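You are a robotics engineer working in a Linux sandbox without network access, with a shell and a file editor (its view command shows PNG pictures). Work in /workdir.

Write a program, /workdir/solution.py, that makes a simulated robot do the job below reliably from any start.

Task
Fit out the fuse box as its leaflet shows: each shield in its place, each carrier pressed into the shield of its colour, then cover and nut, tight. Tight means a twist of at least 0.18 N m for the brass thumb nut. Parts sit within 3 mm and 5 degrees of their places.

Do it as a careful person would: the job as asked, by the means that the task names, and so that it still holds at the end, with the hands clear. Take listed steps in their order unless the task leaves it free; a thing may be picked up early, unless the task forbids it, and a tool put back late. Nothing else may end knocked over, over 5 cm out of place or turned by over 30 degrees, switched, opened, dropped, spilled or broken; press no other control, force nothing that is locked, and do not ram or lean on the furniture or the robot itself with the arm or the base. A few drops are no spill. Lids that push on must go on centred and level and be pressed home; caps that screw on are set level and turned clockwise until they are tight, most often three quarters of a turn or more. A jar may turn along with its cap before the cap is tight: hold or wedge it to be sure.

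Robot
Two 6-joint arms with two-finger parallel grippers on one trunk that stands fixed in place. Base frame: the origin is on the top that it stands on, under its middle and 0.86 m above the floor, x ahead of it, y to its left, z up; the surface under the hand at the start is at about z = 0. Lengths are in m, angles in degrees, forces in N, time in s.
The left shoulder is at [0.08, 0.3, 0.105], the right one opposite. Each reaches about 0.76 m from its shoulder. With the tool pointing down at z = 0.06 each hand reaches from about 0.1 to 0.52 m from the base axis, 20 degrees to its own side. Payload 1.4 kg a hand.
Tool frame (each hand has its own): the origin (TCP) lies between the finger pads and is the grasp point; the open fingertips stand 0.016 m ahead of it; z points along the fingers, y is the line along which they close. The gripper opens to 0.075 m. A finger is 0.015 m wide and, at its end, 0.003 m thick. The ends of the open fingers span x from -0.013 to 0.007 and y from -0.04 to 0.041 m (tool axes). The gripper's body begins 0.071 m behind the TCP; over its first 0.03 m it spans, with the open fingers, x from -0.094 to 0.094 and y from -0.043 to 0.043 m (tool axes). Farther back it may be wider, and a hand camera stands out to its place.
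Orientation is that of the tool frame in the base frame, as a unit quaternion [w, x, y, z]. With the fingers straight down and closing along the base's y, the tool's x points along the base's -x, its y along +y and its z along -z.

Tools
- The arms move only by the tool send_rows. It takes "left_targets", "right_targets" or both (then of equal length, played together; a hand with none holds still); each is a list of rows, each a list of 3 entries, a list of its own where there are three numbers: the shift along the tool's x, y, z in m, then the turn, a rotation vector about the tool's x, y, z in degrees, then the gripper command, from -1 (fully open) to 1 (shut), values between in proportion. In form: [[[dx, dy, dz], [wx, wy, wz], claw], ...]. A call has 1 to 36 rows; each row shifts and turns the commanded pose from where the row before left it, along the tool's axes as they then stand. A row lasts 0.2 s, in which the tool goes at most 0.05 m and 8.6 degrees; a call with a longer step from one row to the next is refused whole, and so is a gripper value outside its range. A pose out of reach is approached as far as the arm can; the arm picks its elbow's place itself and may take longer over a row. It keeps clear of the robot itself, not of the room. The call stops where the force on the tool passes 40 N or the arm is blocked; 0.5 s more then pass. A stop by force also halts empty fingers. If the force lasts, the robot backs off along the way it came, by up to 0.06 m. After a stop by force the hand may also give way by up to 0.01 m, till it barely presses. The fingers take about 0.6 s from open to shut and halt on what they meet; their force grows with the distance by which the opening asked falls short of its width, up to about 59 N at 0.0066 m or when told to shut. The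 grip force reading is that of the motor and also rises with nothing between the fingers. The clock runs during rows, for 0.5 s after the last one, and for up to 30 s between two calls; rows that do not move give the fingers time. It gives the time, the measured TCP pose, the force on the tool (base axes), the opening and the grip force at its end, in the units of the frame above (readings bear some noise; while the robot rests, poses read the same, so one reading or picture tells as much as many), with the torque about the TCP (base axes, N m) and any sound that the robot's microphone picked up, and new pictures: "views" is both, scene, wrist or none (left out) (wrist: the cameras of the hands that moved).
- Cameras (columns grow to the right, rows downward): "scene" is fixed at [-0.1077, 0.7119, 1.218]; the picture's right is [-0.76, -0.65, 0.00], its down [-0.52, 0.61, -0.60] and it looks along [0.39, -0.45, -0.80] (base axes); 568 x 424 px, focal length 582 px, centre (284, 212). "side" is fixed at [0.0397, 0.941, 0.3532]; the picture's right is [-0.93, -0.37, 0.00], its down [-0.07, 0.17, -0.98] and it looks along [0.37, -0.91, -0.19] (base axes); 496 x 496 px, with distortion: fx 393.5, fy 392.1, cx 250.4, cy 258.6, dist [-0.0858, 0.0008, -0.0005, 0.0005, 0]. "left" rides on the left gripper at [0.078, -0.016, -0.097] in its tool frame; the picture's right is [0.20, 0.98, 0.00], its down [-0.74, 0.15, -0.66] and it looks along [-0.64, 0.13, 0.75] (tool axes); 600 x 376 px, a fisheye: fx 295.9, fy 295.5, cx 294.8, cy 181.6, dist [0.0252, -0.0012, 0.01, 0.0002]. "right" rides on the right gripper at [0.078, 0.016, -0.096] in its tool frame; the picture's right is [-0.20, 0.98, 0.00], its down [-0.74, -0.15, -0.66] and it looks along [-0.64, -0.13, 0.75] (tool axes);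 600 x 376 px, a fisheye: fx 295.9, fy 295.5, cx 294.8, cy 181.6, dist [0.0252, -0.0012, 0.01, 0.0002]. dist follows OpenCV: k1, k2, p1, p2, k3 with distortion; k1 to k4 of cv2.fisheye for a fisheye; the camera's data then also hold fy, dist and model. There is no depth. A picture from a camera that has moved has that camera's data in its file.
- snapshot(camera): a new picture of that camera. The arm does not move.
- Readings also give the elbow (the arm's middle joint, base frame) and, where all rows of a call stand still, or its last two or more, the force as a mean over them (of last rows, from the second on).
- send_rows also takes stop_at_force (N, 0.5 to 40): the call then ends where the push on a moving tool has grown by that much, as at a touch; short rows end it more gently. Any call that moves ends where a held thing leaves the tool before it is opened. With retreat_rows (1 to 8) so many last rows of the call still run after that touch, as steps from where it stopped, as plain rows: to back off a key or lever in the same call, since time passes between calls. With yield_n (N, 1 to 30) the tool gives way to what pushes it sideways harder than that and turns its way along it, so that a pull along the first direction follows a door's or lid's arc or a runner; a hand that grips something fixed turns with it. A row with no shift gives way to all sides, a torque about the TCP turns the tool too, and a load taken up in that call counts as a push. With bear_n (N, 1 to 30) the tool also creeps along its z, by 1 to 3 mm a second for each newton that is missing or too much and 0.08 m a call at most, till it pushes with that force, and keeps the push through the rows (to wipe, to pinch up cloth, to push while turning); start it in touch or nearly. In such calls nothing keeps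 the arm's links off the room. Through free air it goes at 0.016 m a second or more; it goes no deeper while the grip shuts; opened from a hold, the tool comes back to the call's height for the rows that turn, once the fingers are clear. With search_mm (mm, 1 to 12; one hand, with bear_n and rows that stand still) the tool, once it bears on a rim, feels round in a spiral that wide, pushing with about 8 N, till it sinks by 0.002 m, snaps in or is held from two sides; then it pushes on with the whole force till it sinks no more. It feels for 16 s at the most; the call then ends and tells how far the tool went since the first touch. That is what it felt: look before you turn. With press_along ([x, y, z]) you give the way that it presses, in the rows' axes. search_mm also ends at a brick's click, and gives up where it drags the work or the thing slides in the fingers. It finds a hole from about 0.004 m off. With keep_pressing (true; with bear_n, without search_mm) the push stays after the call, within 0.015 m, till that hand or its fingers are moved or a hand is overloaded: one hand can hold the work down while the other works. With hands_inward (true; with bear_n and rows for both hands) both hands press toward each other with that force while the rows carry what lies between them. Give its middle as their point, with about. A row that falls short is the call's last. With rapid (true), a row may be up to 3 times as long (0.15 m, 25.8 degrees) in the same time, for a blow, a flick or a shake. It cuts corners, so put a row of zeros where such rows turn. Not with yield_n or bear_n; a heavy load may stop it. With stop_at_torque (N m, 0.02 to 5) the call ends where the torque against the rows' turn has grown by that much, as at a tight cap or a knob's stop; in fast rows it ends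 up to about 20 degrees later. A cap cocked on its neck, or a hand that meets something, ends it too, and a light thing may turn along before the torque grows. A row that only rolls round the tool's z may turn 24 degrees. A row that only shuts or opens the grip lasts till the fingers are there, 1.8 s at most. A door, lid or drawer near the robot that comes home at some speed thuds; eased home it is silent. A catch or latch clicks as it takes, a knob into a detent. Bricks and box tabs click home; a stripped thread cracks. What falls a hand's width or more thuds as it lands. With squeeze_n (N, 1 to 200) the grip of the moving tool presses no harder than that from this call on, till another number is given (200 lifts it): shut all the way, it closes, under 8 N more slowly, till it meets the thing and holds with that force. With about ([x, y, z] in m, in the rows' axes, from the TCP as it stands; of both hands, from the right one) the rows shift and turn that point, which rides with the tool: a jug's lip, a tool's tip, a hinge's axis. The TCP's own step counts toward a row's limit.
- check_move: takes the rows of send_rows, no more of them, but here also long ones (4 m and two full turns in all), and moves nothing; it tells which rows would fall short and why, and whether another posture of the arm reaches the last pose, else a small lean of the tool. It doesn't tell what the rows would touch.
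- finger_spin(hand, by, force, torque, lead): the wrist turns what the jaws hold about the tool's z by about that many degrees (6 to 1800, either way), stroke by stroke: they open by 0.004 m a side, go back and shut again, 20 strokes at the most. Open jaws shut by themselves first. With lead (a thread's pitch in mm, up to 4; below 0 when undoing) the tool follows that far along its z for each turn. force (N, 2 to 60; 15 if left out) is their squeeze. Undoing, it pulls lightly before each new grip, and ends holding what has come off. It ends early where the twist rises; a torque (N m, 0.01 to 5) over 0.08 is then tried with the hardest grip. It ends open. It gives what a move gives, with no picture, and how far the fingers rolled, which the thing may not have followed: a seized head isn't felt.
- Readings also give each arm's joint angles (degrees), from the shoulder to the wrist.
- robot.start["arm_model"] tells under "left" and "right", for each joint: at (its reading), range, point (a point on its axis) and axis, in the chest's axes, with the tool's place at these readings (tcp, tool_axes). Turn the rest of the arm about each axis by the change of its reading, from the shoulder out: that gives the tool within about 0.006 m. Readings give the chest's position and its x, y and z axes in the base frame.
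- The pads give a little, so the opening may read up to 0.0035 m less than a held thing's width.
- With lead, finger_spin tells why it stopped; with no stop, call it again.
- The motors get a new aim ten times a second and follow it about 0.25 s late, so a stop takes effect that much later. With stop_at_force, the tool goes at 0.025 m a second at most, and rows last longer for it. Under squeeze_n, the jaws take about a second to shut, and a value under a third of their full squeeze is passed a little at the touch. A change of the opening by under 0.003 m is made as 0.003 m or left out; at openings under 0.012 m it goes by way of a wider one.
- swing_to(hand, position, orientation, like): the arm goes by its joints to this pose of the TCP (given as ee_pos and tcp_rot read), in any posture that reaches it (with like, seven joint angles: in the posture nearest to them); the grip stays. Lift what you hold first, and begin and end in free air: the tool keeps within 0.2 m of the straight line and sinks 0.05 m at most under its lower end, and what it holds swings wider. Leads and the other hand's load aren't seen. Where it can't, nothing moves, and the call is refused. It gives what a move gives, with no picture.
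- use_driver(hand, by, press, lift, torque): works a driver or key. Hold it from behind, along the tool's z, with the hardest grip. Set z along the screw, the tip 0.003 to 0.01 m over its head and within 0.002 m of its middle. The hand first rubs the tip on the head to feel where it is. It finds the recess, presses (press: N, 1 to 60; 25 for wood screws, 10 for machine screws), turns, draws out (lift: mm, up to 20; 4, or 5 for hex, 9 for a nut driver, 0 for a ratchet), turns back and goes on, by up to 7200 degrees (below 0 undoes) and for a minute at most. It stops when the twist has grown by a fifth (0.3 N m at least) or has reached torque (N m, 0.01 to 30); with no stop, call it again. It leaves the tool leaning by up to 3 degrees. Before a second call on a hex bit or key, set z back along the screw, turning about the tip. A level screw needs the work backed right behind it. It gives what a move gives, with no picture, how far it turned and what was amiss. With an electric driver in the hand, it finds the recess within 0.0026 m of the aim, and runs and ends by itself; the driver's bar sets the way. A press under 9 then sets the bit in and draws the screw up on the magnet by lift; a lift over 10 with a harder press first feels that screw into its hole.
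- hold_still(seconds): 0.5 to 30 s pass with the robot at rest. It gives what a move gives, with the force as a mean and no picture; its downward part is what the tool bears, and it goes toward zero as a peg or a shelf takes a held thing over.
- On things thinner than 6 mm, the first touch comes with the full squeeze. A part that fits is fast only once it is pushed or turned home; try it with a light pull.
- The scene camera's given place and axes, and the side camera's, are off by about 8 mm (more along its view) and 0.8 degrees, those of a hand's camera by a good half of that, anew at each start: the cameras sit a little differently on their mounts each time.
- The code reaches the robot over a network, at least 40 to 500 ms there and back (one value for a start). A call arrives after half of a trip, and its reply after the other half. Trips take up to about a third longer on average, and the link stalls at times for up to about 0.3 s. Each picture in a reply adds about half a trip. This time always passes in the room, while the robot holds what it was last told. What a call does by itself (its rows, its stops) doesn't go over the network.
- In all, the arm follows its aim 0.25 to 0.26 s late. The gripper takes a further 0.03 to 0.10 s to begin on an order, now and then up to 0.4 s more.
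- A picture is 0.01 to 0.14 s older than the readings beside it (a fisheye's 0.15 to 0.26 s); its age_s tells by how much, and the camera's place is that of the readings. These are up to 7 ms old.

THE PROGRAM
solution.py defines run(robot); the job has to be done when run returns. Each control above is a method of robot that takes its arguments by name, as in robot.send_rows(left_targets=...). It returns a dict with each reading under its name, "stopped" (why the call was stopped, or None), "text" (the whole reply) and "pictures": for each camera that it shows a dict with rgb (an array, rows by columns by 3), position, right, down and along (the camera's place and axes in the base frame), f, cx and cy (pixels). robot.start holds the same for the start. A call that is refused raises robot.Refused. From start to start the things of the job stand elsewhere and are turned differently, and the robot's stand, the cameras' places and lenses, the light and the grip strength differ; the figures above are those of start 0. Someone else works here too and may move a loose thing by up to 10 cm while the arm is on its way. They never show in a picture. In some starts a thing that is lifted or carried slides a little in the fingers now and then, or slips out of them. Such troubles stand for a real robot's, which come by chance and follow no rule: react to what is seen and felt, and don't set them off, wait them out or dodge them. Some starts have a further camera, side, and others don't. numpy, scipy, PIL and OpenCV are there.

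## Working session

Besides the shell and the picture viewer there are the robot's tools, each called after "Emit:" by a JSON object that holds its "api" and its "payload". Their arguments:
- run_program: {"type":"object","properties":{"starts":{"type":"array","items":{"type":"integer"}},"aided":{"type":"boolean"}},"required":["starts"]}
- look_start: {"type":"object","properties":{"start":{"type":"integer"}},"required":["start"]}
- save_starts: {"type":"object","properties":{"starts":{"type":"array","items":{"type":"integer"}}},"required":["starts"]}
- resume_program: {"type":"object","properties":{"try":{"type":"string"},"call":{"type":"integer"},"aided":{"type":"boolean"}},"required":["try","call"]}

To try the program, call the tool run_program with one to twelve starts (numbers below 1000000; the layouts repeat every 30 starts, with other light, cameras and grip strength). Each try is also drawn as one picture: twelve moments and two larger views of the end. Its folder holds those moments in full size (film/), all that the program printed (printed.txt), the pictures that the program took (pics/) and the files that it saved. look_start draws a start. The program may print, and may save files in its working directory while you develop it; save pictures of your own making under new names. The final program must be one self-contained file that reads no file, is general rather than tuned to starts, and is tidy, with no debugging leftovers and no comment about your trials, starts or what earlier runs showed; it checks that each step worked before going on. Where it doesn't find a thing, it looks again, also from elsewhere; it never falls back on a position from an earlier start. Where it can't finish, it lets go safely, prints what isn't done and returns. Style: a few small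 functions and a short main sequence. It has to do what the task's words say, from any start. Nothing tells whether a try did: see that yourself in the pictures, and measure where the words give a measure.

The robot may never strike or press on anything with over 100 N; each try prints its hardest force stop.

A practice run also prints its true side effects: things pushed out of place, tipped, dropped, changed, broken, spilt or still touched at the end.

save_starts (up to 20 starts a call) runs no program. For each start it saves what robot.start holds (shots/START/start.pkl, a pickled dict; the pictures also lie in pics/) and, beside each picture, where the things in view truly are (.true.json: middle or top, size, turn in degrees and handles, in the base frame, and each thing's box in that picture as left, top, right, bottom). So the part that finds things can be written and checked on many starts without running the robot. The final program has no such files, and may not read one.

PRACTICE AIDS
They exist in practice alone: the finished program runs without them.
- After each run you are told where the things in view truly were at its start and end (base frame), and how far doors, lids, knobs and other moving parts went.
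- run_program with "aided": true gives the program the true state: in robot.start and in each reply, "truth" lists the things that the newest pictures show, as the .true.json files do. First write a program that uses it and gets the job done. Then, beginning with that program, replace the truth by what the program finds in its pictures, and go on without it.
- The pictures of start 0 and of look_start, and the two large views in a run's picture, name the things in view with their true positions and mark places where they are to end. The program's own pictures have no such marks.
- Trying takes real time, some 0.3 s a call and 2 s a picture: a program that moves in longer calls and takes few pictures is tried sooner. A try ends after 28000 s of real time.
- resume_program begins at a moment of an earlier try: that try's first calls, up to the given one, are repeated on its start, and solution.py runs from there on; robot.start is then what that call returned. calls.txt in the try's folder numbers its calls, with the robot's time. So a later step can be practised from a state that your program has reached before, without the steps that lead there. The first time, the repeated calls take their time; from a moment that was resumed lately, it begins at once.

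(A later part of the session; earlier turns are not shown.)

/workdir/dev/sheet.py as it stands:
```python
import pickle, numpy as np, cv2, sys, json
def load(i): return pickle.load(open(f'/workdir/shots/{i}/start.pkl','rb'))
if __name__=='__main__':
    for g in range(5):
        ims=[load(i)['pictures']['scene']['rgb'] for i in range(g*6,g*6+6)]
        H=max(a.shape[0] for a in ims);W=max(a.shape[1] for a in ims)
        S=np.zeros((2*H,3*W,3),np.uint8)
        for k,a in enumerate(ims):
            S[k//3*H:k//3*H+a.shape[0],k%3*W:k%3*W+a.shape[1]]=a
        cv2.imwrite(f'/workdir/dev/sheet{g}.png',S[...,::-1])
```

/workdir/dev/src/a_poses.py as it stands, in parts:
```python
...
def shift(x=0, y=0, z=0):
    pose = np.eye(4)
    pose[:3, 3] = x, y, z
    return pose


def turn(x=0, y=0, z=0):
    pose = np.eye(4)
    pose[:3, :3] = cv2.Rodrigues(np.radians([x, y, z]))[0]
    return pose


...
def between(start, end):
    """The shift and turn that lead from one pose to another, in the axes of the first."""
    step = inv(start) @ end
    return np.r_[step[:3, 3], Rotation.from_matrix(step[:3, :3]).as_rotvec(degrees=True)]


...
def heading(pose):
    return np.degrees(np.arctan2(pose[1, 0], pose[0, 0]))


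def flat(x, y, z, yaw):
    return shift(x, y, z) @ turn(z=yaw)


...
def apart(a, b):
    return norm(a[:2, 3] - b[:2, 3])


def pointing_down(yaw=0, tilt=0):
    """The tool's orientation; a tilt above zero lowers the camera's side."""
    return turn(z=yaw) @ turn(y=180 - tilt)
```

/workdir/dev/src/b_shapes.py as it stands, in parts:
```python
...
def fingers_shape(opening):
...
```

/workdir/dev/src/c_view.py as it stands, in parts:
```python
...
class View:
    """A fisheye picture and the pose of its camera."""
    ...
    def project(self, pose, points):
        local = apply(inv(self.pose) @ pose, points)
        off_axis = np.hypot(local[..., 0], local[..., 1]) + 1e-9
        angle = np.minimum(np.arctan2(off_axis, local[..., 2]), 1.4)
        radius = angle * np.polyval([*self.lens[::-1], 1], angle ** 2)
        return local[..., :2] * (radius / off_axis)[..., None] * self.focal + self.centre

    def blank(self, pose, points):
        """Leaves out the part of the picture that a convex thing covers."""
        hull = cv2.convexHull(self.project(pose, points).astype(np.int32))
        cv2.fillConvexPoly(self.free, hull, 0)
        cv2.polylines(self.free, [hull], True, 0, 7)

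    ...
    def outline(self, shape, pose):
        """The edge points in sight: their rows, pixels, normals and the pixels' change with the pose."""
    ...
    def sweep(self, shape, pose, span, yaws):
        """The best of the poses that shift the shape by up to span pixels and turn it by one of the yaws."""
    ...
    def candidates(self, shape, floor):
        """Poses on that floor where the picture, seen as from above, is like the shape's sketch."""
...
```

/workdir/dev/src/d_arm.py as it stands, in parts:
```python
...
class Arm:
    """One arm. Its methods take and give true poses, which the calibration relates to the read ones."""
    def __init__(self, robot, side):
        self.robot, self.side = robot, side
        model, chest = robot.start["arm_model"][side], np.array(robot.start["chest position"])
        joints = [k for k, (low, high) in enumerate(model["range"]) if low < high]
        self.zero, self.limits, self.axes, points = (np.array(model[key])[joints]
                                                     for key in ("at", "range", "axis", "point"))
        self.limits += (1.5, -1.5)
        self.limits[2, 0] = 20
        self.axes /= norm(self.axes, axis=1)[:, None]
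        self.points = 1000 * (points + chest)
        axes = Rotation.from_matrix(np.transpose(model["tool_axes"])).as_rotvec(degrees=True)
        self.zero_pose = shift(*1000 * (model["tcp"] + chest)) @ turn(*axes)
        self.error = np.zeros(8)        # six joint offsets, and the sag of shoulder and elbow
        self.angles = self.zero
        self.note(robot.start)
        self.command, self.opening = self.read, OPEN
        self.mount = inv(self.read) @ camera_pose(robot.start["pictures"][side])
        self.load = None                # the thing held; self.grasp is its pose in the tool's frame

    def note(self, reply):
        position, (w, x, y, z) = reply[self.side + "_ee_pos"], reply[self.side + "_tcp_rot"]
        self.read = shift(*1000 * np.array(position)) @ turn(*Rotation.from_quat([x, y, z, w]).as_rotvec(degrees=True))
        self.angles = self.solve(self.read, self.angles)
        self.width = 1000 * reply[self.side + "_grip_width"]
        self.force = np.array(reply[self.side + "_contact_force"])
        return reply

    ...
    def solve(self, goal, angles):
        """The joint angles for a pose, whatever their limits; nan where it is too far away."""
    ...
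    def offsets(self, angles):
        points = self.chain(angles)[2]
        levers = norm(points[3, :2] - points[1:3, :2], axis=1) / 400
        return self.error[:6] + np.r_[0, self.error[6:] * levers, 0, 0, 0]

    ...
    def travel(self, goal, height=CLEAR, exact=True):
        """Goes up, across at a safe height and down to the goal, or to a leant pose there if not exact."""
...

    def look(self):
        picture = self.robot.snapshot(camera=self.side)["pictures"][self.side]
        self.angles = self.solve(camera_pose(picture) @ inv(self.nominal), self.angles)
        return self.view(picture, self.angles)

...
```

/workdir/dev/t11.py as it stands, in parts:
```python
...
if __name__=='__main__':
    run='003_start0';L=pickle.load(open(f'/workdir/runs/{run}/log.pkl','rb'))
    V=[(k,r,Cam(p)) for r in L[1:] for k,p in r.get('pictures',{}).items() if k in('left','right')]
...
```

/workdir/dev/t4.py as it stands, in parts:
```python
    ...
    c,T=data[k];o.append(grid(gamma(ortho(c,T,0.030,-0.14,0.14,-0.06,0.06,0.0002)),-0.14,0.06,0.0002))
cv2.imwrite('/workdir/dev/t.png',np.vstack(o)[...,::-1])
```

```bash
cd /workdir/dev/src && python3 - <<'E'
s=open('d_arm.py').read()
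a=s.index('    def look(self):')
s=s[:a]+'''    def camera(self, angles):
        return self.pose(angles) @ shift(z=TIP) @ turn(*self.error[8:]) @ shift(z=-TIP) @ self.mount

    def shot(self):
        return self.send([self.command] * 2, views="wrist")["pictures"][self.side], self.angles

    def look(self, shot=None):
        """A view through the hand's camera, without the gripper's own parts."""
        picture, angles = shot or self.shot()
        view = View(picture, self.camera(angles))
        view.free[-45:] = 0
        for k in (-1, 1):
            view.blank(self.pose(angles), (FINGER + (0, self.width / 2, 0)) * (1, k, 1))
        return view

    def find_fingers(self, shots):
        """Corrects the camera's place on the hand from the fingers' outline in the mean of the pictures."""
        view = View({**shots[0][0], "rgb": np.mean([picture["rgb"] for picture, _ in shots], 0)}, self.mount)
        fingers = fingers_shape(self.width)
        starts = [view.sweep(fingers, shift(*depth * self.mount[:3, 2]), 27, (0,)) for depth in (-10, -5, 0, 5, 10)]
        fits = [view.fit(fingers, start, (8, 8, 8, 0.4, 0.4, 0.4)) for start in starts]
        self.mount = inv(max(fits, key=lambda fit: fit.score).pose) @ self.mount

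'''
s=s.replace("self.error = np.zeros(8)        # six joint offsets, and the sag of shoulder and elbow","self.error = np.zeros(11)       # six joint offsets, sag of shoulder and elbow, turn of the camera")
s=s.replace("self.error[6:] * levers","self.error[6:8] * levers")
open('d_arm.py','w').write(s)
E
cat > e_survey.py <<'E'

# ---------------------------------------------------------------- finding the things

# Where each hand first looks from: x, y, z, yaw, tilt.
LOOKOUTS = {
    "left": [(400, 220, 130, 0, 0), (280, 220, 160, 0, 0), (280, 240, 135, -90, 0), (260, 120, 135, -80, 0),
             (300, 0, 125, -90, 12), (330, 40, 130, -20, 0), (280, 300, 135, -45, 0)],
    "right": [(370, -180, 125, 0, 0), (250, -170, 135, 20, 0), (290, -180, 120, 90, 5), (300, -90, 125, 90, 20),
              (260, 50, 130, 85, 22), (270, 30, 130, 45, 20), (300, -200, 130, 0, 0)]}
ARM_DOUBT = np.array([1, 1.5, 1.5, 3, 3, 3, 1, 1, 0.4, 0.4, 0.4])
ROUGH = (12, 12, 12, 3, 3, 6)       # how far a thing may lie from its guess, before the calibration
FINE = (5, 5, 1.5, 0.5, 0.5, 5)     # and after it

Sighting = namedtuple("Sighting", "shape colour fit")


class Thing:
    def __init__(self, shape, colour, pose):
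        self.shape, self.colour, self.pose = shape, colour, pose

    def __str__(self):
        return f"{self.colour} {NAMES[self.shape]}".strip()


def convincing(shape, fit):
    return fit.score > 0.5 and fit.count > 0.4 * len(shape.edges)


def sightings(view, doubt, shapes=NAMES):
    """The things that a view shows; of two that claim the same spot, the better fit stays."""
    found = []
    for shape in shapes:
        for guess in view.candidates(shape, shape.floor):
            fit = view.fit(shape, guess, doubt, 14 if shape in (BASE, COVER) else 4, (-4, -2, 0, 2, 4))
            fit = view.fit(shape, fit.pose, doubt)
            if convincing(shape, fit):
                colour = view.colour(shape, fit.pose) if shape in (SHIELD, CARRIER) else ""
                found.append(Sighting(shape, colour, fit))
    spots = [view.project(seen.fit.pose, np.array([0, 0, seen.shape.size[2]])) for seen in found]
    return [seen for seen, spot in zip(found, spots) if not any(
        other.fit.score > seen.fit.score and norm(spot - at) < 12 for other, at in zip(found, spots))]


def calibrate(arms, records):
    """Solves for the arms' errors and the things' places, given that all things stand upright."""
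    things, terms = [], []
    for arm, angles, camera, seen in sorted(records, key=lambda record: -record[3].fit.score):
        relative = inv(camera) @ seen.fit.pose
        pose = arm.camera(angles) @ relative
        same = [k for k, thing in enumerate(things) if (thing.shape, thing.colour) == seen[:2]
                and apart(thing.pose, pose) < (60 if seen.shape in (BASE, COVER) else 32)]
        if not same:
            things.append(Thing(seen.shape, seen.colour, flat(*pose[:2, 3], seen.shape.floor, heading(pose))))
        spread = inv(seen.fit.firmness / 0.4 + np.eye(6) * 1e-4) + np.diag([0.7, 0.7, 0.7, 0.25, 0.25, 0.25]) ** 2
        terms.append((arm, tuple(angles), same[0] if same else len(things) - 1, relative,
                      inv(np.linalg.cholesky(spread))))

    def misfits(unknowns):
        errors, places = unknowns[:22].reshape(2, 11), unknowns[22:].reshape(-1, 3)
        for arm, error in zip(arms, errors):
            arm.error = error
        for thing, (x, y, yaw) in zip(things, places):
            thing.pose = flat(x, y, thing.shape.floor, yaw)
        cameras = {term[:2]: None for term in terms}
        cameras = {(arm, angles): arm.camera(np.array(angles)) for arm, angles in cameras}
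        gaps = [weight @ between(things[k].pose, cameras[arm, angles] @ relative)
                for arm, angles, k, relative, weight in terms]
        return np.r_[np.ravel([gap / (1 + gap @ gap / 12) ** 0.35 for gap in gaps]), (errors / ARM_DOUBT).ravel()]

    start = np.r_[arms[0].error, arms[1].error, np.ravel([[*t.pose[:2, 3], heading(t.pose)] for t in things])]
    misfits(least_squares(misfits, start, ftol=1e-3, max_nfev=15).x)
    return things


def survey(arms):
    """Looks the table over with both hands, calibrates them on what they see, and returns the things."""
    records = []
    for arm in arms:
        shots = []
        for x, y, z, yaw, tilt in LOOKOUTS[arm.side]:
            arm.travel(shift(x, y, z) @ pointing_down(yaw, tilt), exact=False)
            shots.append(arm.shot())
        arm.find_fingers(shots)
        for shot in shots:
            view = arm.look(shot)
            records += [(arm, shot[1], view.pose, seen) for seen in sightings(view, ROUGH)]
    calibrate(arms, records)
    return calibrate(arms, records)

E
cd .. && cat > harness.py <<'E'
# practice only: records every call of the robot
import pickle as _pickle, time as _time, traceback as _tb
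class Recorder:
    def __init__(s,robot):
        s._r=robot;s.start=robot.start;s.Refused=robot.Refused;s.log=[('start',{},robot.start)]
    def __getattr__(s,name):
        f=getattr(s._r,name)
        def call(**k):
            r=f(**k);s.log.append((name,k,r));return r
        return call
    def save(s):
        out=[]
        for name,k,r in s.log:
            r=dict(r)
            if name!='start': r['pictures']={c:{a:b for a,b in p.items() if a!='rgb'} for c,p in r.get('pictures',{}).items()}
            out.append((name,k,r))
        _pickle.dump(out,open('log.pkl','wb'))
_main=run
def run(robot):
    rec=Recorder(robot);t=_time.time()
    try: _main(rec)
    except Exception: _tb.print_exc()
    finally: rec.save();print('calls',len(rec.log),'cpu',round(_time.process_time()),'real',round(_time.time()-t))
E
cat > build.sh <<'E'
#!/bin/sh
# build.sh [experiment.py] : library -> dev/sol.py ; practice program -> solution.py
cd /workdir/dev
cat src/*.py > sol.py
cat sol.py $1 harness.py > ../solution.py
E
chmod +x build.sh
cat > x1.py <<'E'
def run(robot):
    arms=[Arm(robot,'left'),Arm(robot,'right')]
    for arm in arms:
        for x, y, z, yaw, tilt in LOOKOUTS[arm.side]:
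            arm.travel(shift(x, y, z) @ pointing_down(yaw, tilt), exact=False)
            arm.shot()
    r=robot.snapshot(camera='left');print(r.keys())
    L=arms[0]
    for k in range(3):
        p=L.command@shift(3,2,-1)
        x,y,z,w=Rotation.from_matrix(p[:3,:3]).as_quat()
        r=L.note(robot.swing_to(hand='left',position=(p[:3,3]/1000).tolist(),orientation=[w,x,y,z]));L.command=p
        print(r['time'],between(p,L.read).round(1),r['stopped'])
        for j in range(2): r=L.send([p]*4);print('  ',r['time'],between(p,L.read).round(1))
E
./build.sh x1.py && python3 - <<'E'
import sys;sys.path.insert(0,'/workdir/dev')
from sol import *
from sheet import load
import time
class R:
    start=load(0)
for side in('left','right'):
    A=Arm(R,side);print(A.angles,A.mount.round(1))
    def send(poses,**o):
        A.command=A.read=poses[-1];A.angles=A.solve(poses[-1],A.angles);print(len(poses),poses[-1][:3,3].round(),A.angles.round());return {'stopped':None}
    A.send=send;t=time.time()
    for x,y,z,yaw,tilt in LOOKOUTS[side]: A.travel(shift(x,y,z)@pointing_down(yaw,tilt),exact=False)
    print(time.time()-t)
from base1 import pose
print(pose(-90,20).round(2),pointing_down(-90,20).round(2))
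E
```

```text
[ 0.21887524 24.89661114 72.27803683 82.4791725  89.65175289  0.44070905] [[  0.2  -0.7  -0.6  78.3]
 [  1.    0.2   0.1 -17. ]
 [ -0.   -0.7   0.8 -96.5]
 [  0.    0.    0.    1. ]]
7 [400. 220. 130.] [12. 28. 69. 83. 90. 12.]
8 [280. 220. 160.] [17.  1. 95. 83. 90. 17.]
16 [280. 240. 135.] [ 25.  -6. 108.  78.  90. -65.]
8 [260. 120. 135.] [ 47.   7.  95.  78.  90. -33.]
8 [300.   0. 125.] [ 52.  24.  74.  72.  83. -37.]
13 [329.  41. 130.] [41. 29. 66. 81. 90. 21.]
12 [280. 300. 135.] [  7.  -4. 106.  78.  90. -38.]
0.06829237937927246
[12.10956256 24.60166997 73.08686479 82.12128019 89.6898896  11.75943217] [[ -0.2  -0.7  -0.6  77.9]
 [  1.   -0.2  -0.1  15.9]
 [ -0.   -0.7   0.8 -95.8]
 [  0.    0.    0.    1. ]]
6 [ 370. -180.  125.] [19. 23. 77. 80. 90. 19.]
8 [ 250. -170.  135.] [ 32.   0. 102.  78.  90.  12.]
13 [ 290. -180.  120.] [ 33.  -0. 105.  72.  86. -57.]
7 [300. -90. 125.] [ 39.   4.  99.  63.  75. -49.]
9 [260.  50. 130.] [ 59.  19.  81.  60.  81. -24.]
10 [270.  30. 130.] [58. 18. 83. 60. 94. 12.]
11 [ 300. -200.  130.] [19.  6. 97. 77. 90. 19.]
0.0570218563079834
[[-0.    1.    0.  ]
 [ 0.94  0.   -0.34]
 [-0.34  0.   -0.94]] [[-0.    1.    0.    0.  ]
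 [ 0.94  0.   -0.34  0.  ]
 [-0.34  0.   -0.94  0.  ]
 [ 0.    0.    0.    1.  ]]
```

Emit:
{"api": "run_program", "payload": {"starts": [3,4,10], "aided": true}}

```text
start 3: the program ran to its end; ended at 53 s after 38 calls; force stops 0; side effects: none; picture: runs/005_start3/film.png
truly, at the start (base frame, m): fuse box base middle [0.237, 0.237, 0.044], turned -92.0 degrees; red fuse shield middle [0.28, -0.013, 0.01], turned -90.0 degrees; yellow fuse shield middle [0.208, 0.042, 0.01], turned -90.0 degrees; white fuse shield middle [0.352, -0.013, 0.01], turned -90.0 degrees; blue fuse shield middle [0.352, 0.042, 0.01], turned -90.0 degrees; red fuse shield middle [0.208, -0.013, 0.01], turned -90.0 degrees; white fuse shield middle [0.28, 0.042, 0.01], turned -90.0 degrees; fuse box cover middle [0.415, 0.253, 0.023], turned -85.0 degrees; red fuse carrier middle [0.315, -0.128, 0.029], turned -89.0 degrees; yellow fuse carrier middle [0.396, -0.181, 0.029], turned -89.0 degrees; white fuse carrier middle [0.236, -0.184, 0.029], turned -89.0 degrees; blue fuse carrier middle [0.235, -0.129, 0.029], turned -89.0 degrees; red fuse carrier middle [0.395, -0.126, 0.029], turned -89.0 degrees; white fuse carrier middle [0.316, -0.183, 0.029], turned -89.0 degrees; brass thumb nut middle [0.178, -0.158, 0.011], turned -89.0 degrees; carrier tray middle [0.29, -0.156, 0.013], turned -89.0 degrees
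truly, at the end (base frame, m): fuse box base middle [0.237, 0.237, 0.044], turned -92.0 degrees; red fuse shield middle [0.28, -0.013, 0.01], turned -90.0 degrees; yellow fuse shield middle [0.208, 0.042, 0.01], turned -90.0 degrees; white fuse shield middle [0.352, -0.013, 0.01], turned -90.0 degrees; blue fuse shield middle [0.352, 0.042, 0.01], turned -90.0 degrees; red fuse shield middle [0.208, -0.013, 0.01], turned -90.0 degrees; white fuse shield middle [0.28, 0.042, 0.01], turned -90.0 degrees; fuse box cover middle [0.415, 0.253, 0.023], turned -85.0 degrees; red fuse carrier middle [0.315, -0.128, 0.029], turned -89.0 degrees; yellow fuse carrier middle [0.396, -0.181, 0.029], turned -89.0 degrees; white fuse carrier middle [0.236, -0.184, 0.029], turned -89.0 degrees; blue fuse carrier middle [0.235, -0.129, 0.029], turned -89.0 degrees; red fuse carrier middle [0.395, -0.126, 0.029], turned -89.0 degrees; white fuse carrier middle [0.316, -0.183, 0.029], turned -89.0 degrees; brass thumb nut middle [0.178, -0.158, 0.011], turned -89.0 degrees; carrier tray middle [0.29, -0.156, 0.013], turned -89.0 degrees
dict_keys(['stopped', 'text', 'taken', 'truth', 'pictures'])
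44.4 [-1.2  0.8  0.4 -0.1 -0.1 -0.2] None
   45.5 [-0.9  0.8  0.4 -0.1 -0.1 -0.2]
   46.7 [-0.9  0.8  0.5 -0.1 -0.1 -0.2]
47.5 [-1.5  0.7  0.7 -0.2 -0.2 -0.2] None
   48.6 [-1.5  0.7  0.7 -0.2 -0.2 -0.2]
   49.8 [-1.5  0.7  0.7 -0.2 -0.2 -0.2]
50.5 [-1.  -0.1  0.3 -0.1 -0.1 -0.2] None
   51.7 [-1.1 -0.1  0.3 -0.1 -0.1 -0.2]
   52.9 [-1.1 -0.1  0.2 -0.1 -0.1 -0.3]
calls 39 cpu 1 real 66

start 4: the program ran to its end; ended at 54 s after 38 calls; force stops 0; side effects: none; picture: runs/005_start4/film.png
truly, at the start (base frame, m): fuse box base middle [0.312, 0.14, 0.044], turned -92.0 degrees; red fuse shield middle [0.33, -0.113, 0.01], turned -90.0 degrees; yellow fuse shield middle [0.258, -0.058, 0.01], turned -90.0 degrees; white fuse shield middle [0.402, -0.113, 0.01], turned -90.0 degrees; blue fuse shield middle [0.402, -0.058, 0.01], turned -90.0 degrees; red fuse shield middle [0.258, -0.113, 0.01], turned -90.0 degrees; white fuse shield middle [0.33, -0.058, 0.01], turned -90.0 degrees; fuse box cover middle [0.466, 0.164, 0.023], turned -82.0 degrees; red fuse carrier middle [0.332, -0.232, 0.029], turned -91.0 degrees; yellow fuse carrier middle [0.411, -0.288, 0.029], turned -91.0 degrees; white fuse carrier middle [0.251, -0.285, 0.029], turned -91.0 degrees; blue fuse carrier middle [0.252, -0.23, 0.029], turned -91.0 degrees; red fuse carrier middle [0.412, -0.233, 0.029], turned -91.0 degrees; white fuse carrier middle [0.331, -0.287, 0.029], turned -91.0 degrees; brass thumb nut middle [0.194, -0.257, 0.011], turned -91.0 degrees; carrier tray middle [0.306, -0.259, 0.013], turned -91.0 degrees
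truly, at the end (base frame, m): fuse box base middle [0.312, 0.14, 0.044], turned -92.0 degrees; red fuse shield middle [0.33, -0.113, 0.01], turned -90.0 degrees; yellow fuse shield middle [0.258, -0.058, 0.01], turned -90.0 degrees; white fuse shield middle [0.402, -0.113, 0.01], turned -90.0 degrees; blue fuse shield middle [0.402, -0.058, 0.01], turned -90.0 degrees; red fuse shield middle [0.258, -0.113, 0.01], turned -90.0 degrees; white fuse shield middle [0.33, -0.058, 0.01], turned -90.0 degrees; fuse box cover middle [0.466, 0.164, 0.023], turned -82.0 degrees; red fuse carrier middle [0.332, -0.232, 0.029], turned -91.0 degrees; yellow fuse carrier middle [0.411, -0.288, 0.029], turned -91.0 degrees; white fuse carrier middle [0.251, -0.285, 0.029], turned -91.0 degrees; blue fuse carrier middle [0.252, -0.23, 0.029], turned -91.0 degrees; red fuse carrier middle [0.412, -0.233, 0.029], turned -91.0 degrees; white fuse carrier middle [0.331, -0.287, 0.029], turned -91.0 degrees; brass thumb nut middle [0.194, -0.257, 0.011], turned -91.0 degrees; kitchen scale tare button middle [0.234, 0.335, 0.019], slid to -0.0 (shut 0.0, open 0.002)
truly, parts that move: kitchen scale tare button slides from 0 (shut) to 2 (open) mm: -0 at the start, -0 to -0 on the way, -0 at the end
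dict_keys(['stopped', 'text', 'taken', 'truth', 'pictures'])
45.3 [-1.1  0.2  0.8 -0.1 -0.2 -0.3] None
   46.5 [-1.   0.3  0.8 -0.1 -0.2 -0.3]
   47.6 [-0.9  0.2  0.8 -0.1 -0.2 -0.3]
48.4 [-0.8  0.2  1.1 -0.  -0.1 -0.3] None
   49.6 [-0.9  0.2  1.1 -0.1 -0.2 -0.3]
   50.8 [-0.8  0.2  1.  -0.1 -0.2 -0.3]
51.5 [-1.1  0.1  0.7 -0.  -0.1 -0.3] None
   52.7 [-1.2  0.2  0.7 -0.  -0.1 -0.3]
   54.0 [-1.2  0.2  0.6 -0.  -0.1 -0.3]
calls 39 cpu 1 real 68

start 10: the program ran to its end; ended at 53 s after 38 calls; force stops 0; side effects: none; picture: runs/005_start10/film.png
truly, at the start (base frame, m): fuse box base middle [0.259, 0.186, 0.044], turned -91.0 degrees; red fuse shield middle [0.28, -0.063, 0.01], turned -90.0 degrees; yellow fuse shield middle [0.208, -0.008, 0.01], turned -90.0 degrees; white fuse shield middle [0.352, -0.063, 0.01], turned -90.0 degrees; blue fuse shield middle [0.352, -0.008, 0.01], turned -90.0 degrees; red fuse shield middle [0.208, -0.063, 0.01], turned -90.0 degrees; white fuse shield middle [0.28, -0.008, 0.01], turned -90.0 degrees; fuse box cover middle [0.411, 0.219, 0.023], turned -92.0 degrees; red fuse carrier middle [0.286, -0.172, 0.029], turned -90.0 degrees; yellow fuse carrier middle [0.367, -0.227, 0.029], turned -90.0 degrees; white fuse carrier middle [0.207, -0.227, 0.029], turned -90.0 degrees; blue fuse carrier middle [0.206, -0.172, 0.029], turned -90.0 degrees; red fuse carrier middle [0.366, -0.172, 0.029], turned -90.0 degrees; white fuse carrier middle [0.287, -0.227, 0.029], turned -90.0 degrees; brass thumb nut middle [0.149, -0.2, 0.011], turned -90.0 degrees; carrier tray middle [0.261, -0.2, 0.013], turned -90.0 degrees
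truly, at the end (base frame, m): fuse box base middle [0.259, 0.186, 0.044], turned -91.0 degrees; red fuse shield middle [0.28, -0.063, 0.01], turned -90.0 degrees; yellow fuse shield middle [0.208, -0.008, 0.01], turned -90.0 degrees; white fuse shield middle [0.352, -0.063, 0.01], turned -90.0 degrees; blue fuse shield middle [0.352, -0.008, 0.01], turned -90.0 degrees; red fuse shield middle [0.208, -0.063, 0.01], turned -90.0 degrees; white fuse shield middle [0.28, -0.008, 0.01], turned -90.0 degrees; fuse box cover middle [0.411, 0.219, 0.023], turned -92.0 degrees; red fuse carrier middle [0.286, -0.172, 0.029], turned -90.0 degrees; yellow fuse carrier middle [0.367, -0.227, 0.029], turned -90.0 degrees; white fuse carrier middle [0.207, -0.227, 0.029], turned -90.0 degrees; blue fuse carrier middle [0.206, -0.172, 0.029], turned -90.0 degrees; red fuse carrier middle [0.366, -0.172, 0.029], turned -90.0 degrees; white fuse carrier middle [0.287, -0.227, 0.029], turned -90.0 degrees; brass thumb nut middle [0.149, -0.2, 0.011], turned -90.0 degrees; carrier tray middle [0.261, -0.2, 0.013], turned -90.0 degrees
dict_keys(['stopped', 'text', 'taken', 'truth', 'pictures'])
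44.4 [-0.7  0.4  0.4 -0.2 -0.3 -0.3] None
   45.6 [-0.8  0.5  0.4 -0.2 -0.3 -0.3]
   46.7 [-0.8  0.5  0.4 -0.2 -0.3 -0.3]
47.5 [-1.5  0.6  0.3 -0.4 -0.3 -0.3] None
   48.7 [-1.5  0.5  0.4 -0.4 -0.3 -0.3]
   49.8 [-1.5  0.5  0.4 -0.4 -0.3 -0.3]
50.6 [-0.6  0.6  0.2 -0.2 -0.3 -0.3] None
   51.8 [-0.6  0.6  0.2 -0.2 -0.3 -0.3]
   52.9 [-0.6  0.6  0.2 -0.2 -0.3 -0.3]
calls 39 cpu 1 real 67
```

```bash
cd /workdir/dev && ls ../runs/005_start3/pics | head -12 && cat > replay.py <<'E'
import pickle,cv2,os,numpy as np
class End(Exception): pass
def load_log(run):
    d=f'/workdir/runs/{run}';L=pickle.load(open(d+'/log.pkl','rb'))
    files=sorted(f for f in os.listdir(d+'/pics') if f.endswith('.png') and not f.startswith('000'))
    k=0
    for name,kw,r in L[1:]:
        for c in sorted(r['pictures']):
            assert files[k].endswith(c+'.png'),(files[k],c)
            r['pictures'][c]['file']=f'{d}/pics/{files[k]}';k+=1
    return L
def with_rgb(r):
    r=dict(r);r['pictures']={c:({**p,'rgb':cv2.imread(p['file'])[...,::-1].copy()} if 'file' in p else p) for c,p in r['pictures'].items()};return r
class Replay:
    Refused=End
    def __init__(s,run): s.L=load_log(run);s.start=s.L[0][2];s.k=0
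    def __getattr__(s,name):
        def call(**k):
            s.k+=1
            if s.k>=len(s.L): raise End('log ended')
            n,kw,r=s.L[s.k]
            if n!=name or set(kw)!=set(k): raise End(f'call {s.k}: {n} {list(kw)} in the log, {name} {list(k)} now')
            return with_rgb(r)
        return call
def draw(view,items,z=2,g=0.7):
    im=cv2.resize((255*(view.rgb.clip(0,255)/255.)**g).astype(np.uint8),None,fx=z,fy=z,interpolation=cv2.INTER_CUBIC)
    for it in items:
        S,T=it[:2];px=view.outline(S,T)[1]
        for u in (px+0.5)*z-0.5: cv2.circle(im,tuple(np.rint(u*16).astype(int)),int(5*z+3),(0,255,0),-1,cv2.LINE_AA,4)
        if len(it)>2 and len(px): cv2.putText(im,it[2],tuple((px.min(0)*z).astype(int)),0,0.45,(255,0,255),1)
    return im
def sheet(ims,cols,out='/workdir/dev/t.png'):
    H=max(a.shape[0] for a in ims);W=max(a.shape[1] for a in ims);S=np.zeros((-(-len(ims)//cols)*H,cols*W,3),np.uint8)
    for k,a in enumerate(ims): S[k//cols*H:k//cols*H+a.shape[0],k%cols*W:k%cols*W+a.shape[1]]=a
    cv2.imwrite(out,S[...,::-1])
E
cat > t12.py <<'E'
import sys,time,sol
from sol import *
from replay import *
np.set_printoptions(precision=1,suppress=True,linewidth=200)
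for run in sys.argv[1:]:
    R=Replay(run);arms=[Arm(R,'left'),Arm(R,'right')];m0=[a.mount for a in arms];ims=[]
    old=sightings
    def spy(view,doubt,*a):
        s=old(view,doubt,*a);ims.append(draw(view,[(x.shape,x.fit.pose,'%s %s %.2f'%(x.colour,NAMES[x.shape][:2],x.fit.score)) for x in s],1));return s
    sol.sightings=spy;t=time.time()
    things=survey(arms);print(run,'time',time.time()-t)
    for a,m in zip(arms,m0): print(a.side,a.error,between(m,a.mount))
    truth={(x['name'],tuple(x['centre'])):x for _,_,r in R.L for x in r.get('truth',[])}
    for th in things:
        p=(th.pose@shift(y=-13.5*(th.shape is BASE)))[:2,3]
        c=[x for x in truth.values() if NAMES[th.shape] in x['name'].split()[-1] and th.colour in x['name']]
        x=min(c,key=lambda x:norm(np.array(x['centre'][:2])*1000-p)) if c else None
        print(th,p-np.array(x['centre'][:2])*1000 if x else p,round(heading(th.pose)-x['yaw'],1) if x else '',end=' | ')
    print()
    sheet(ims,3,f't_{run}.png')
E
python3 t12.py 005_start3
```

```text
000_left.json
000_left.png
000_right.json
000_right.png
000_scene.json
000_scene.png
000_side.json
000_side.png
002_left.json
002_left.png
004_left.json
004_left.png
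005_start3 time 50.959858417510986
left [-2.2 -0.7  0.6  4.4  0.9 -3.3  0.8  0.1  0.1 -0.1  0.3] [-2.9 -1.   0.7  0.1 -0.1 -0.4]
right [ 3.2 -0.3  0.  -1.   1.9  1.4  0.5 -0.  -0.3  0.1 -0.3] [ 2.9 -0.6  4.  -0.3 -0.1 -0.3]
blue shield [-13.1  14.8] 2.1 | cover [-20.  19.] 2.1 | white shield [59.5 16.4] 2.5 | yellow shield [-14.3   9.5] 1.9 | white shield [-13.4  12.3] 2.1 | red shield [-12.1   8.9] 2.4 | red shield [-11.1  12.4] 2.3 | nut [-3.3  5.4] 99.6 | white shield [-10.7  14.8] 2.3 | white carrier [-2.8  7.4] 2.6 | white carrier [-3.7 12.1] 2.6 | red carrier [-5.9 12.6] 3.0 | white carrier [-52.4 363. ] -90.5 | red carrier [-6.2 15.4] 2.8 | blue carrier [-5.4  8. ] 2.8 | white carrier [-53.5 393.2] -90.4 | yellow carrier [-3.  14.7] 3.4 | yellow carrier [-68.2  65.6] -26.9 | blue carrier [ 90.7 226.5] -1.3 | red carrier [-87.9 283.2] -1.2 | 
```

View /workdir/dev/t_005_start3.png

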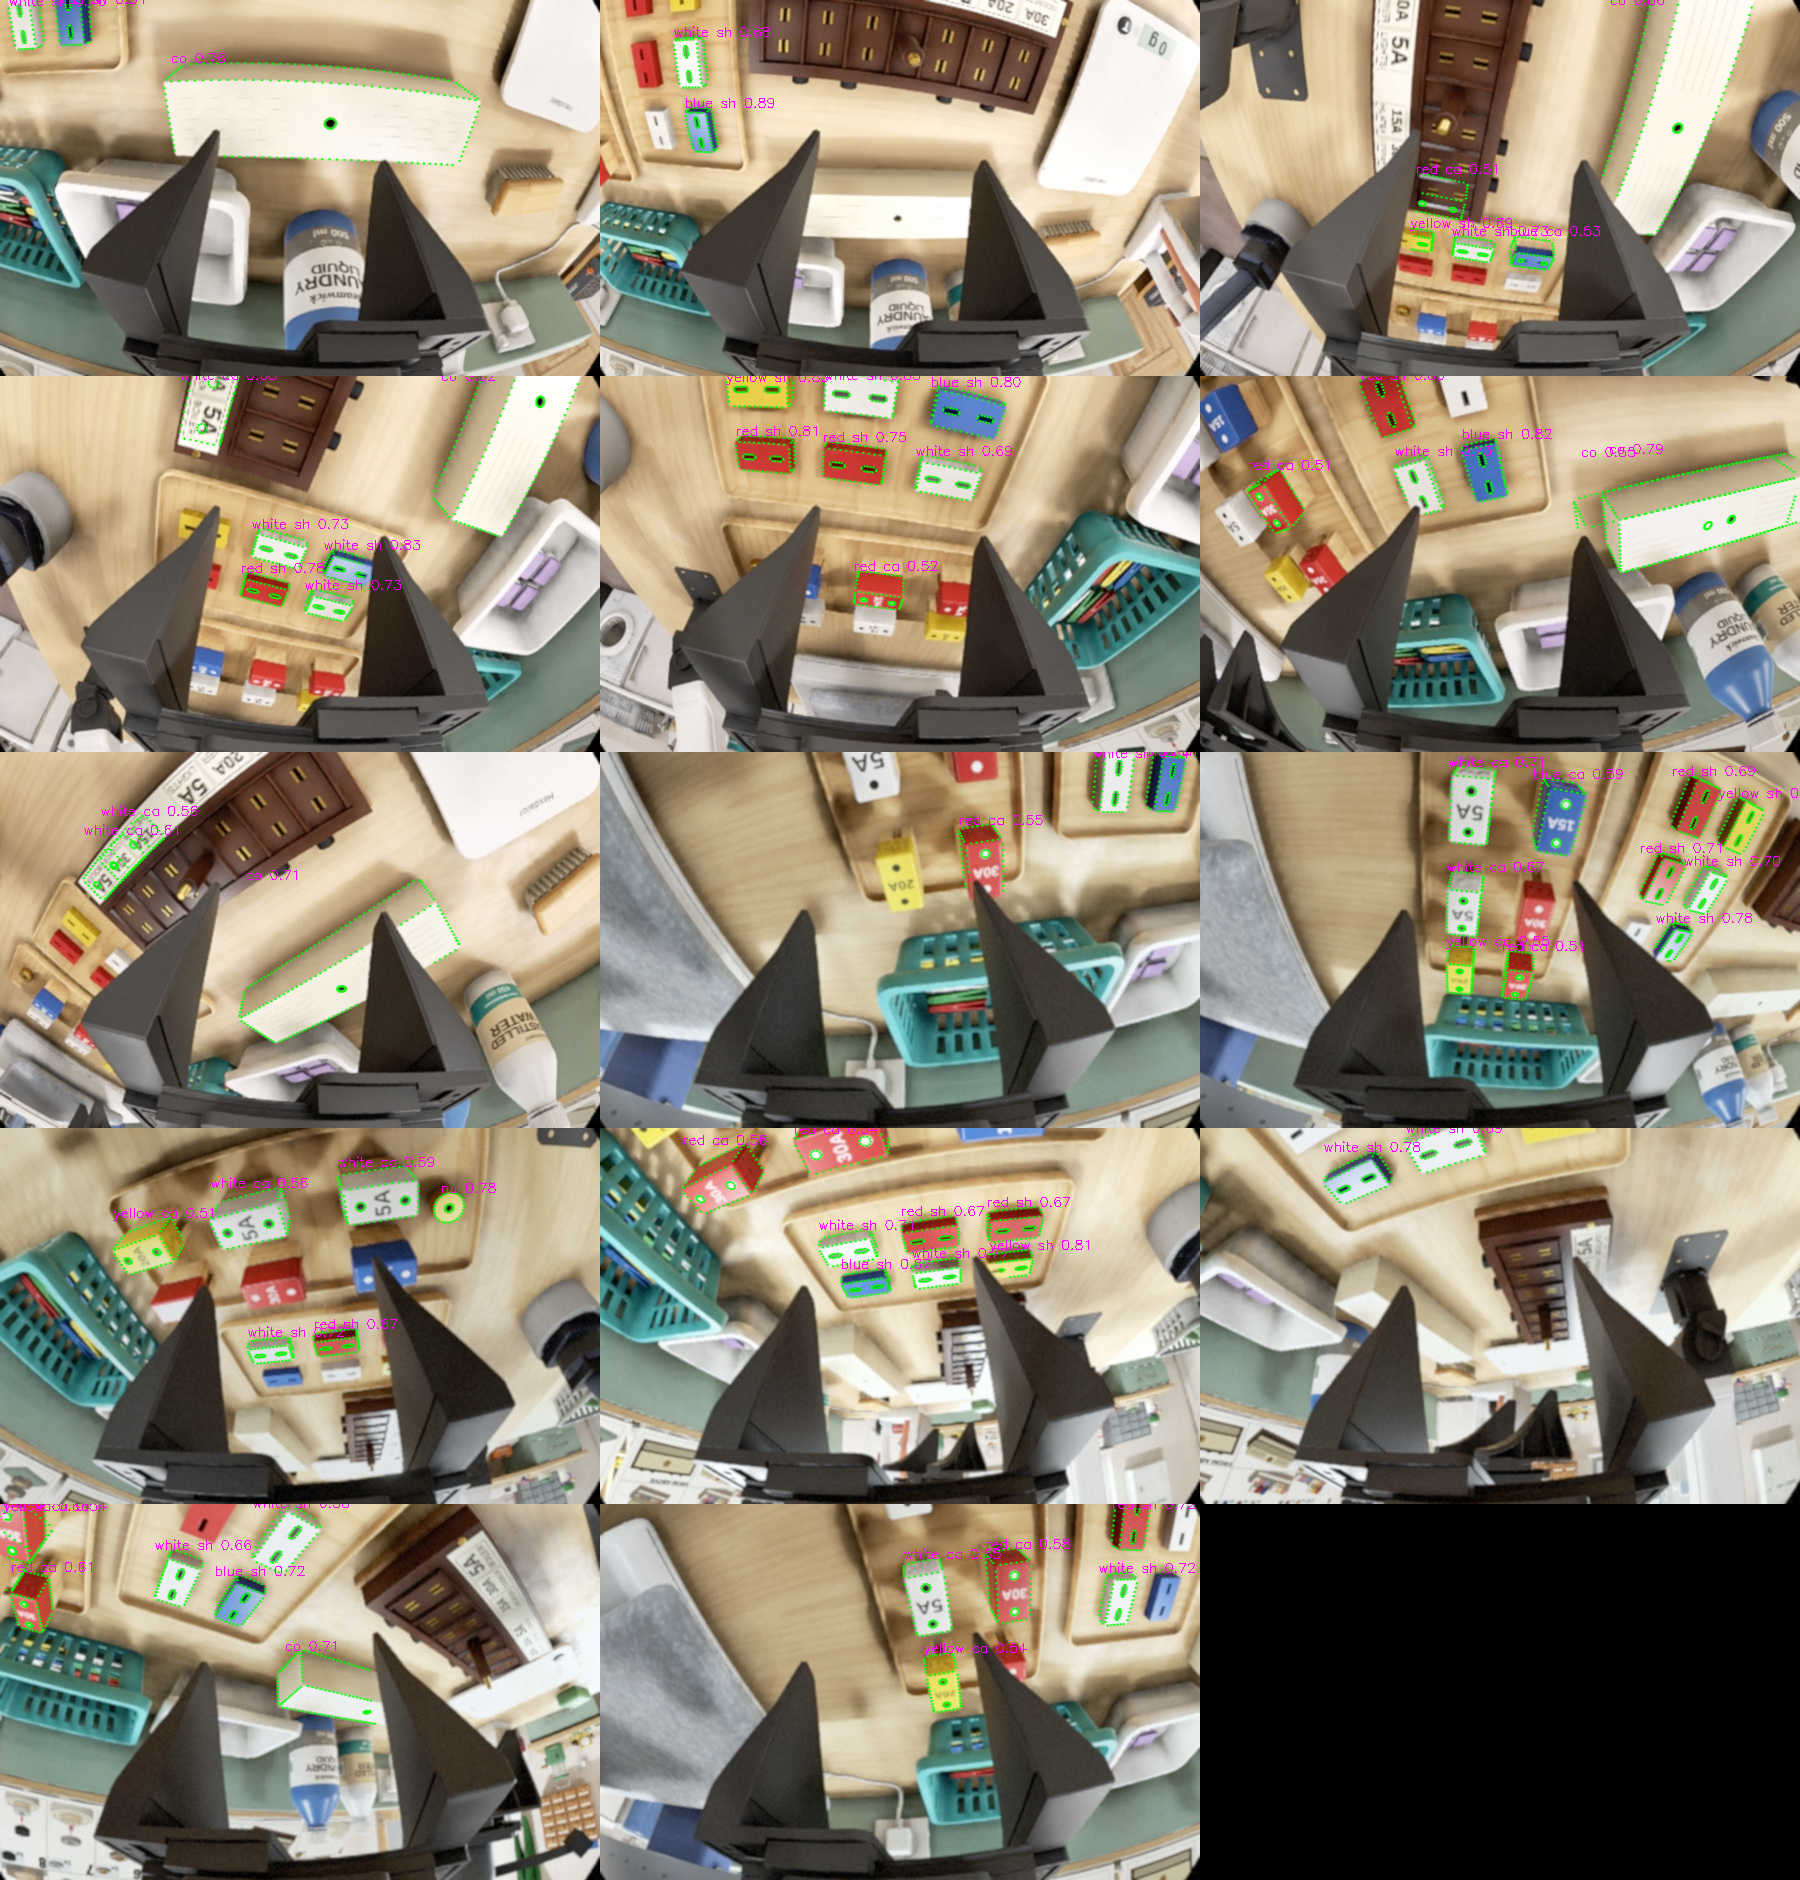

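```bash
cd /workdir/dev && cat > common.py <<'E'
import sys,time,sol
from sol import *
from replay import *
np.set_printoptions(precision=1,suppress=True,linewidth=200)
def true_things(L,upto=None):
    d={}
    for _,_,r in L[:upto]:
        for x in r.get('truth',[]):
            for S,n in NAMES.items():
                if x['name'].split()[-1]==n:
                    T=flat(x['centre'][0]*1000,x['centre'][1]*1000,S.floor,x['yaw'])@shift(y=13.5*(S is BASE))
                    d.setdefault((x['name'],round(x['centre'][0],2),round(x['centre'][1],2)),Thing(S,x['name'].split()[0] if S in(SHIELD,CARRIER) else '',T))
    return list(d.values())
def survey_shots(run):
    R=Replay(run);arms=[Arm(R,'left'),Arm(R,'right')];out=[]
    for arm in arms:
        shots=[]
        for n,k,r in R.L[1:]:
            if arm.side in r['pictures'] and n=='send_rows' and len(shots)<7:
                r=arm.note(with_rgb(r));shots.append((r['pictures'][arm.side],arm.angles))
        arm.m0=arm.mount;arm.find_fingers(shots);out+=[(arm,s) for s in shots]
    return R,arms,out
E
cat > t13.py <<'E'
from common import *
ims=[]
for run in sys.argv[1:]:
    R,arms,shots=survey_shots(run);TT=true_things(R.L);terms=[]
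    for arm in arms:
        v=View({**[s for a,s in shots if a is arm][0][0],'rgb':np.mean([s[0]['rgb'] for a,s in shots if a is arm],0)},arm.mount)
        f=v.fit(fingers_shape(75),np.eye(4),(8,8,8,.4,.4,.4));ims.append(draw(v,[(fingers_shape(75),np.eye(4),'%.2f'%f.score)],1.5)[120:450,50:850])
    for it in range(2):
        terms=[]
        for arm,shot in shots:
            v=arm.look(shot)
            for th in TT:
                if len(v.outline(th.shape,th.pose)[0])<0.35*len(th.shape.edges) or norm(th.pose[:3,3]-v.pose[:3,3])>330: continue
                f=v.fit(th.shape,th.pose,ROUGH,*((26,(-4,-2,0,2,4)) if it==0 else (3,(0,))));f=v.fit(th.shape,f.pose,ROUGH)
                if f.score>.45:
                    sp=inv(f.firmness/0.4+np.eye(6)*1e-4)+np.diag([.7,.7,.7,.25,.25,.25])**2
                    terms.append((arm,shot[1],th,inv(v.pose)@f.pose,inv(np.linalg.cholesky(sp)),f.score))
        for arm in arms:
            E=[t for t in terms if t[0] is arm]
            def res(x,raw=False):
                arm.error=x;g=[between(th.pose,arm.camera(q)@rel) for _,q,th,rel,W,_ in E]
                g=[t[4]@(a*([1,1,1,1,1,0] if t[2].shape is NUT else 1)) for t,a in zip(E,g)] if not raw else g
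                return np.array(g) if raw else np.r_[np.ravel([a/(1+a@a/12)**.35 for a in g]),x/ARM_DOUBT/2]
            x=least_squares(res,arm.error).x;g=res(x,True)
            if it:
                print(run,arm.side,x,between(arm.m0,arm.mount))
                for S in NAMES:
                    k=[i for i,t in enumerate(E) if t[2].shape is S]
                    if k: print('   ',NAMES[S],len(k),'mean',g[k].mean(0),'std',g[k].std(0),'score',np.round([E[i][5] for i in k],2).tolist()[:8])
sheet(ims,2)
E
python3 t13.py 005_start3 005_start4 005_start10
```

```text
005_start3 left [-1.5  3.3 -3.6  4.6  2.  -3.2  0.  -0.9  1.4  1.3  1.9] [-2.9 -1.   0.7  0.1 -0.1 -0.4]
    base 1 mean [-6.2 -3.5  1.  -2.4  3.   0.1] std [0. 0. 0. 0. 0. 0.] score [0.48]
    shield 14 mean [ 0.3 -0.  -0.7  0.2 -0.8  0.3] std [1.6 1.1 1.5 1.2 1.3 0.6] score [0.68, 0.78, 0.84, 0.72, 0.75, 0.83, 0.69, 0.8]
    carrier 3 mean [-3.3 -1.3  2.8 -0.4  1.4 -0.2] std [2.7 0.9 2.3 0.8 1.6 0.5] score [0.52, 0.56, 0.58]
    cover 4 mean [-4.   0.6  1.4  0.1  0.2 -0.1] std [3.4 1.2 5.4 0.2 1.  0.3] score [0.51, 0.87, 0.82, 0.79]
005_start3 right [ 0.8 -1.4  0.7 -1.2  2.2  2.1  1.2  0.1 -0.3 -0.1 -0.8] [ 2.9 -0.6  4.  -0.3 -0.1 -0.3]
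    shield 21 mean [-2.2  0.5 -1.4  0.   0.8 -0.2] std [1.7 1.7 1.8 0.8 0.8 0.7] score [0.65, 0.67, 0.72, 0.69, 0.7, 0.71, 0.69, 0.66]
    carrier 21 mean [ 1.4 -0.2 -0.4 -0.7 -0.9  0.3] std [2.  1.9 2.1 1.2 1.4 0.7] score [0.52, 0.61, 0.5, 0.54, 0.71, 0.59, 0.51, 0.66]
    nut 1 mean [-1.3 -1.7 -6.  -0.9  0.5  0. ] std [0. 0. 0. 0. 0. 0.] score [0.81]
005_start4 left [ 1.1 -2.7  0.3 -0.8  2.1  0.5  2.2  0.2 -0.   0.5  0.1] [-0.9 -3.2 -3.9  0.   0.2  0.2]
    base 4 mean [ 1.6  3.6 -1.6 -0.1  0.1 -0.5] std [2.6 0.4 0.6 0.1 0.2 0.1] score [0.75, 0.72, 0.72, 0.77]
    shield 11 mean [ 0.2  0.1 -0.3  0.3 -0.4  0.3] std [1.2 1.3 1.4 0.9 0.3 0.7] score [0.62, 0.71, 0.68, 0.87, 0.75, 0.7, 0.72, 0.79]
    cover 1 mean [-0.1  0.3 -0.2 -0.1 -0.4 -0.6] std [0. 0. 0. 0. 0. 0.] score [0.8]
005_start4 right [ 1.1 -2.   0.8 -1.9  1.1 -3.1  1.3  0.1  0.7 -0.  -1. ] [-2.3  4.3  1.   0.4  0.   0.1]
    base 2 mean [-1.9  0.5  2.7 -1.   1.3 -0.3] std [0.3 1.1 0.1 0.1 0.1 0. ] score [0.64, 0.68]
    shield 24 mean [-0.6  0.9 -1.7  0.4  1.   0.1] std [2.  1.6 1.8 0.9 1.2 0.7] score [0.71, 0.61, 0.81, 0.69, 0.74, 0.71, 0.64, 0.73]
    carrier 15 mean [ 0.6  0.4 -1.3 -1.   0.8  0.1] std [1.5 1.4 3.7 1.  1.9 0.7] score [0.47, 0.55, 0.66, 0.59, 0.57, 0.56, 0.54, 0.6]
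005_start10 left [-0.9  1.5 -2.3  2.7  1.  -1.3  0.8 -0.3  0.3  0.7  1.8] [ 2.5  0.2  3.3 -0.2  0.   0.1]
    base 4 mean [-1.3 -0.6 -0.7 -0.8  0.2  0.3] std [1.2 0.3 0.5 0.2 0.4 0.2] score [0.76, 0.7, 0.74, 0.78]
    shield 13 mean [ 1.7 -0.1 -1.7  0.2 -1.5  0.2] std [1.5 1.2 1.9 1.  0.6 0.6] score [0.68, 0.69, 0.75, 0.67, 0.68, 0.66, 0.68, 0.73]
    carrier 1 mean [-1.2  1.5  3.4  1.8 -2.7  0.6] std [0. 0. 0. 0. 0. 0.] score [0.51]
    cover 6 mean [-3.1 -1.  -0.  -0.2 -0.3 -0.4] std [2.9 1.4 2.8 0.3 0.4 0.2] score [0.82, 0.76, 0.8, 0.84, 0.79, 0.76]
005_start10 right [ 0.9 -1.6  0.2 -1.1  0.9  0.4  1.5  0.   0.5 -0.7 -0.8] [-2.9  4.3 -5.   0.1  0.   0. ]
    base 2 mean [-3.4  1.8  1.2 -1.1  0.8  0.3] std [0.5 1.1 0.1 0.2 0.4 0. ] score [0.55, 0.61]
    shield 20 mean [-1.1  0.2 -1.   0.1  0.9 -0.2] std [1.9 1.7 2.2 1.  1.  0.5] score [0.63, 0.68, 0.75, 0.74, 0.64, 0.71, 0.66, 0.68]
    carrier 16 mean [ 1.1  0.9 -0.7 -0.5 -0.2  0.2] std [1.8 1.2 1.5 0.8 1.  0.4] score [0.51, 0.55, 0.64, 0.67, 0.68, 0.63, 0.53, 0.58]
    nut 1 mean [-1.  -4.  -8.5  1.1  1.2 -0. ] std [0. 0. 0. 0. 0. 0.] score [0.48]
```

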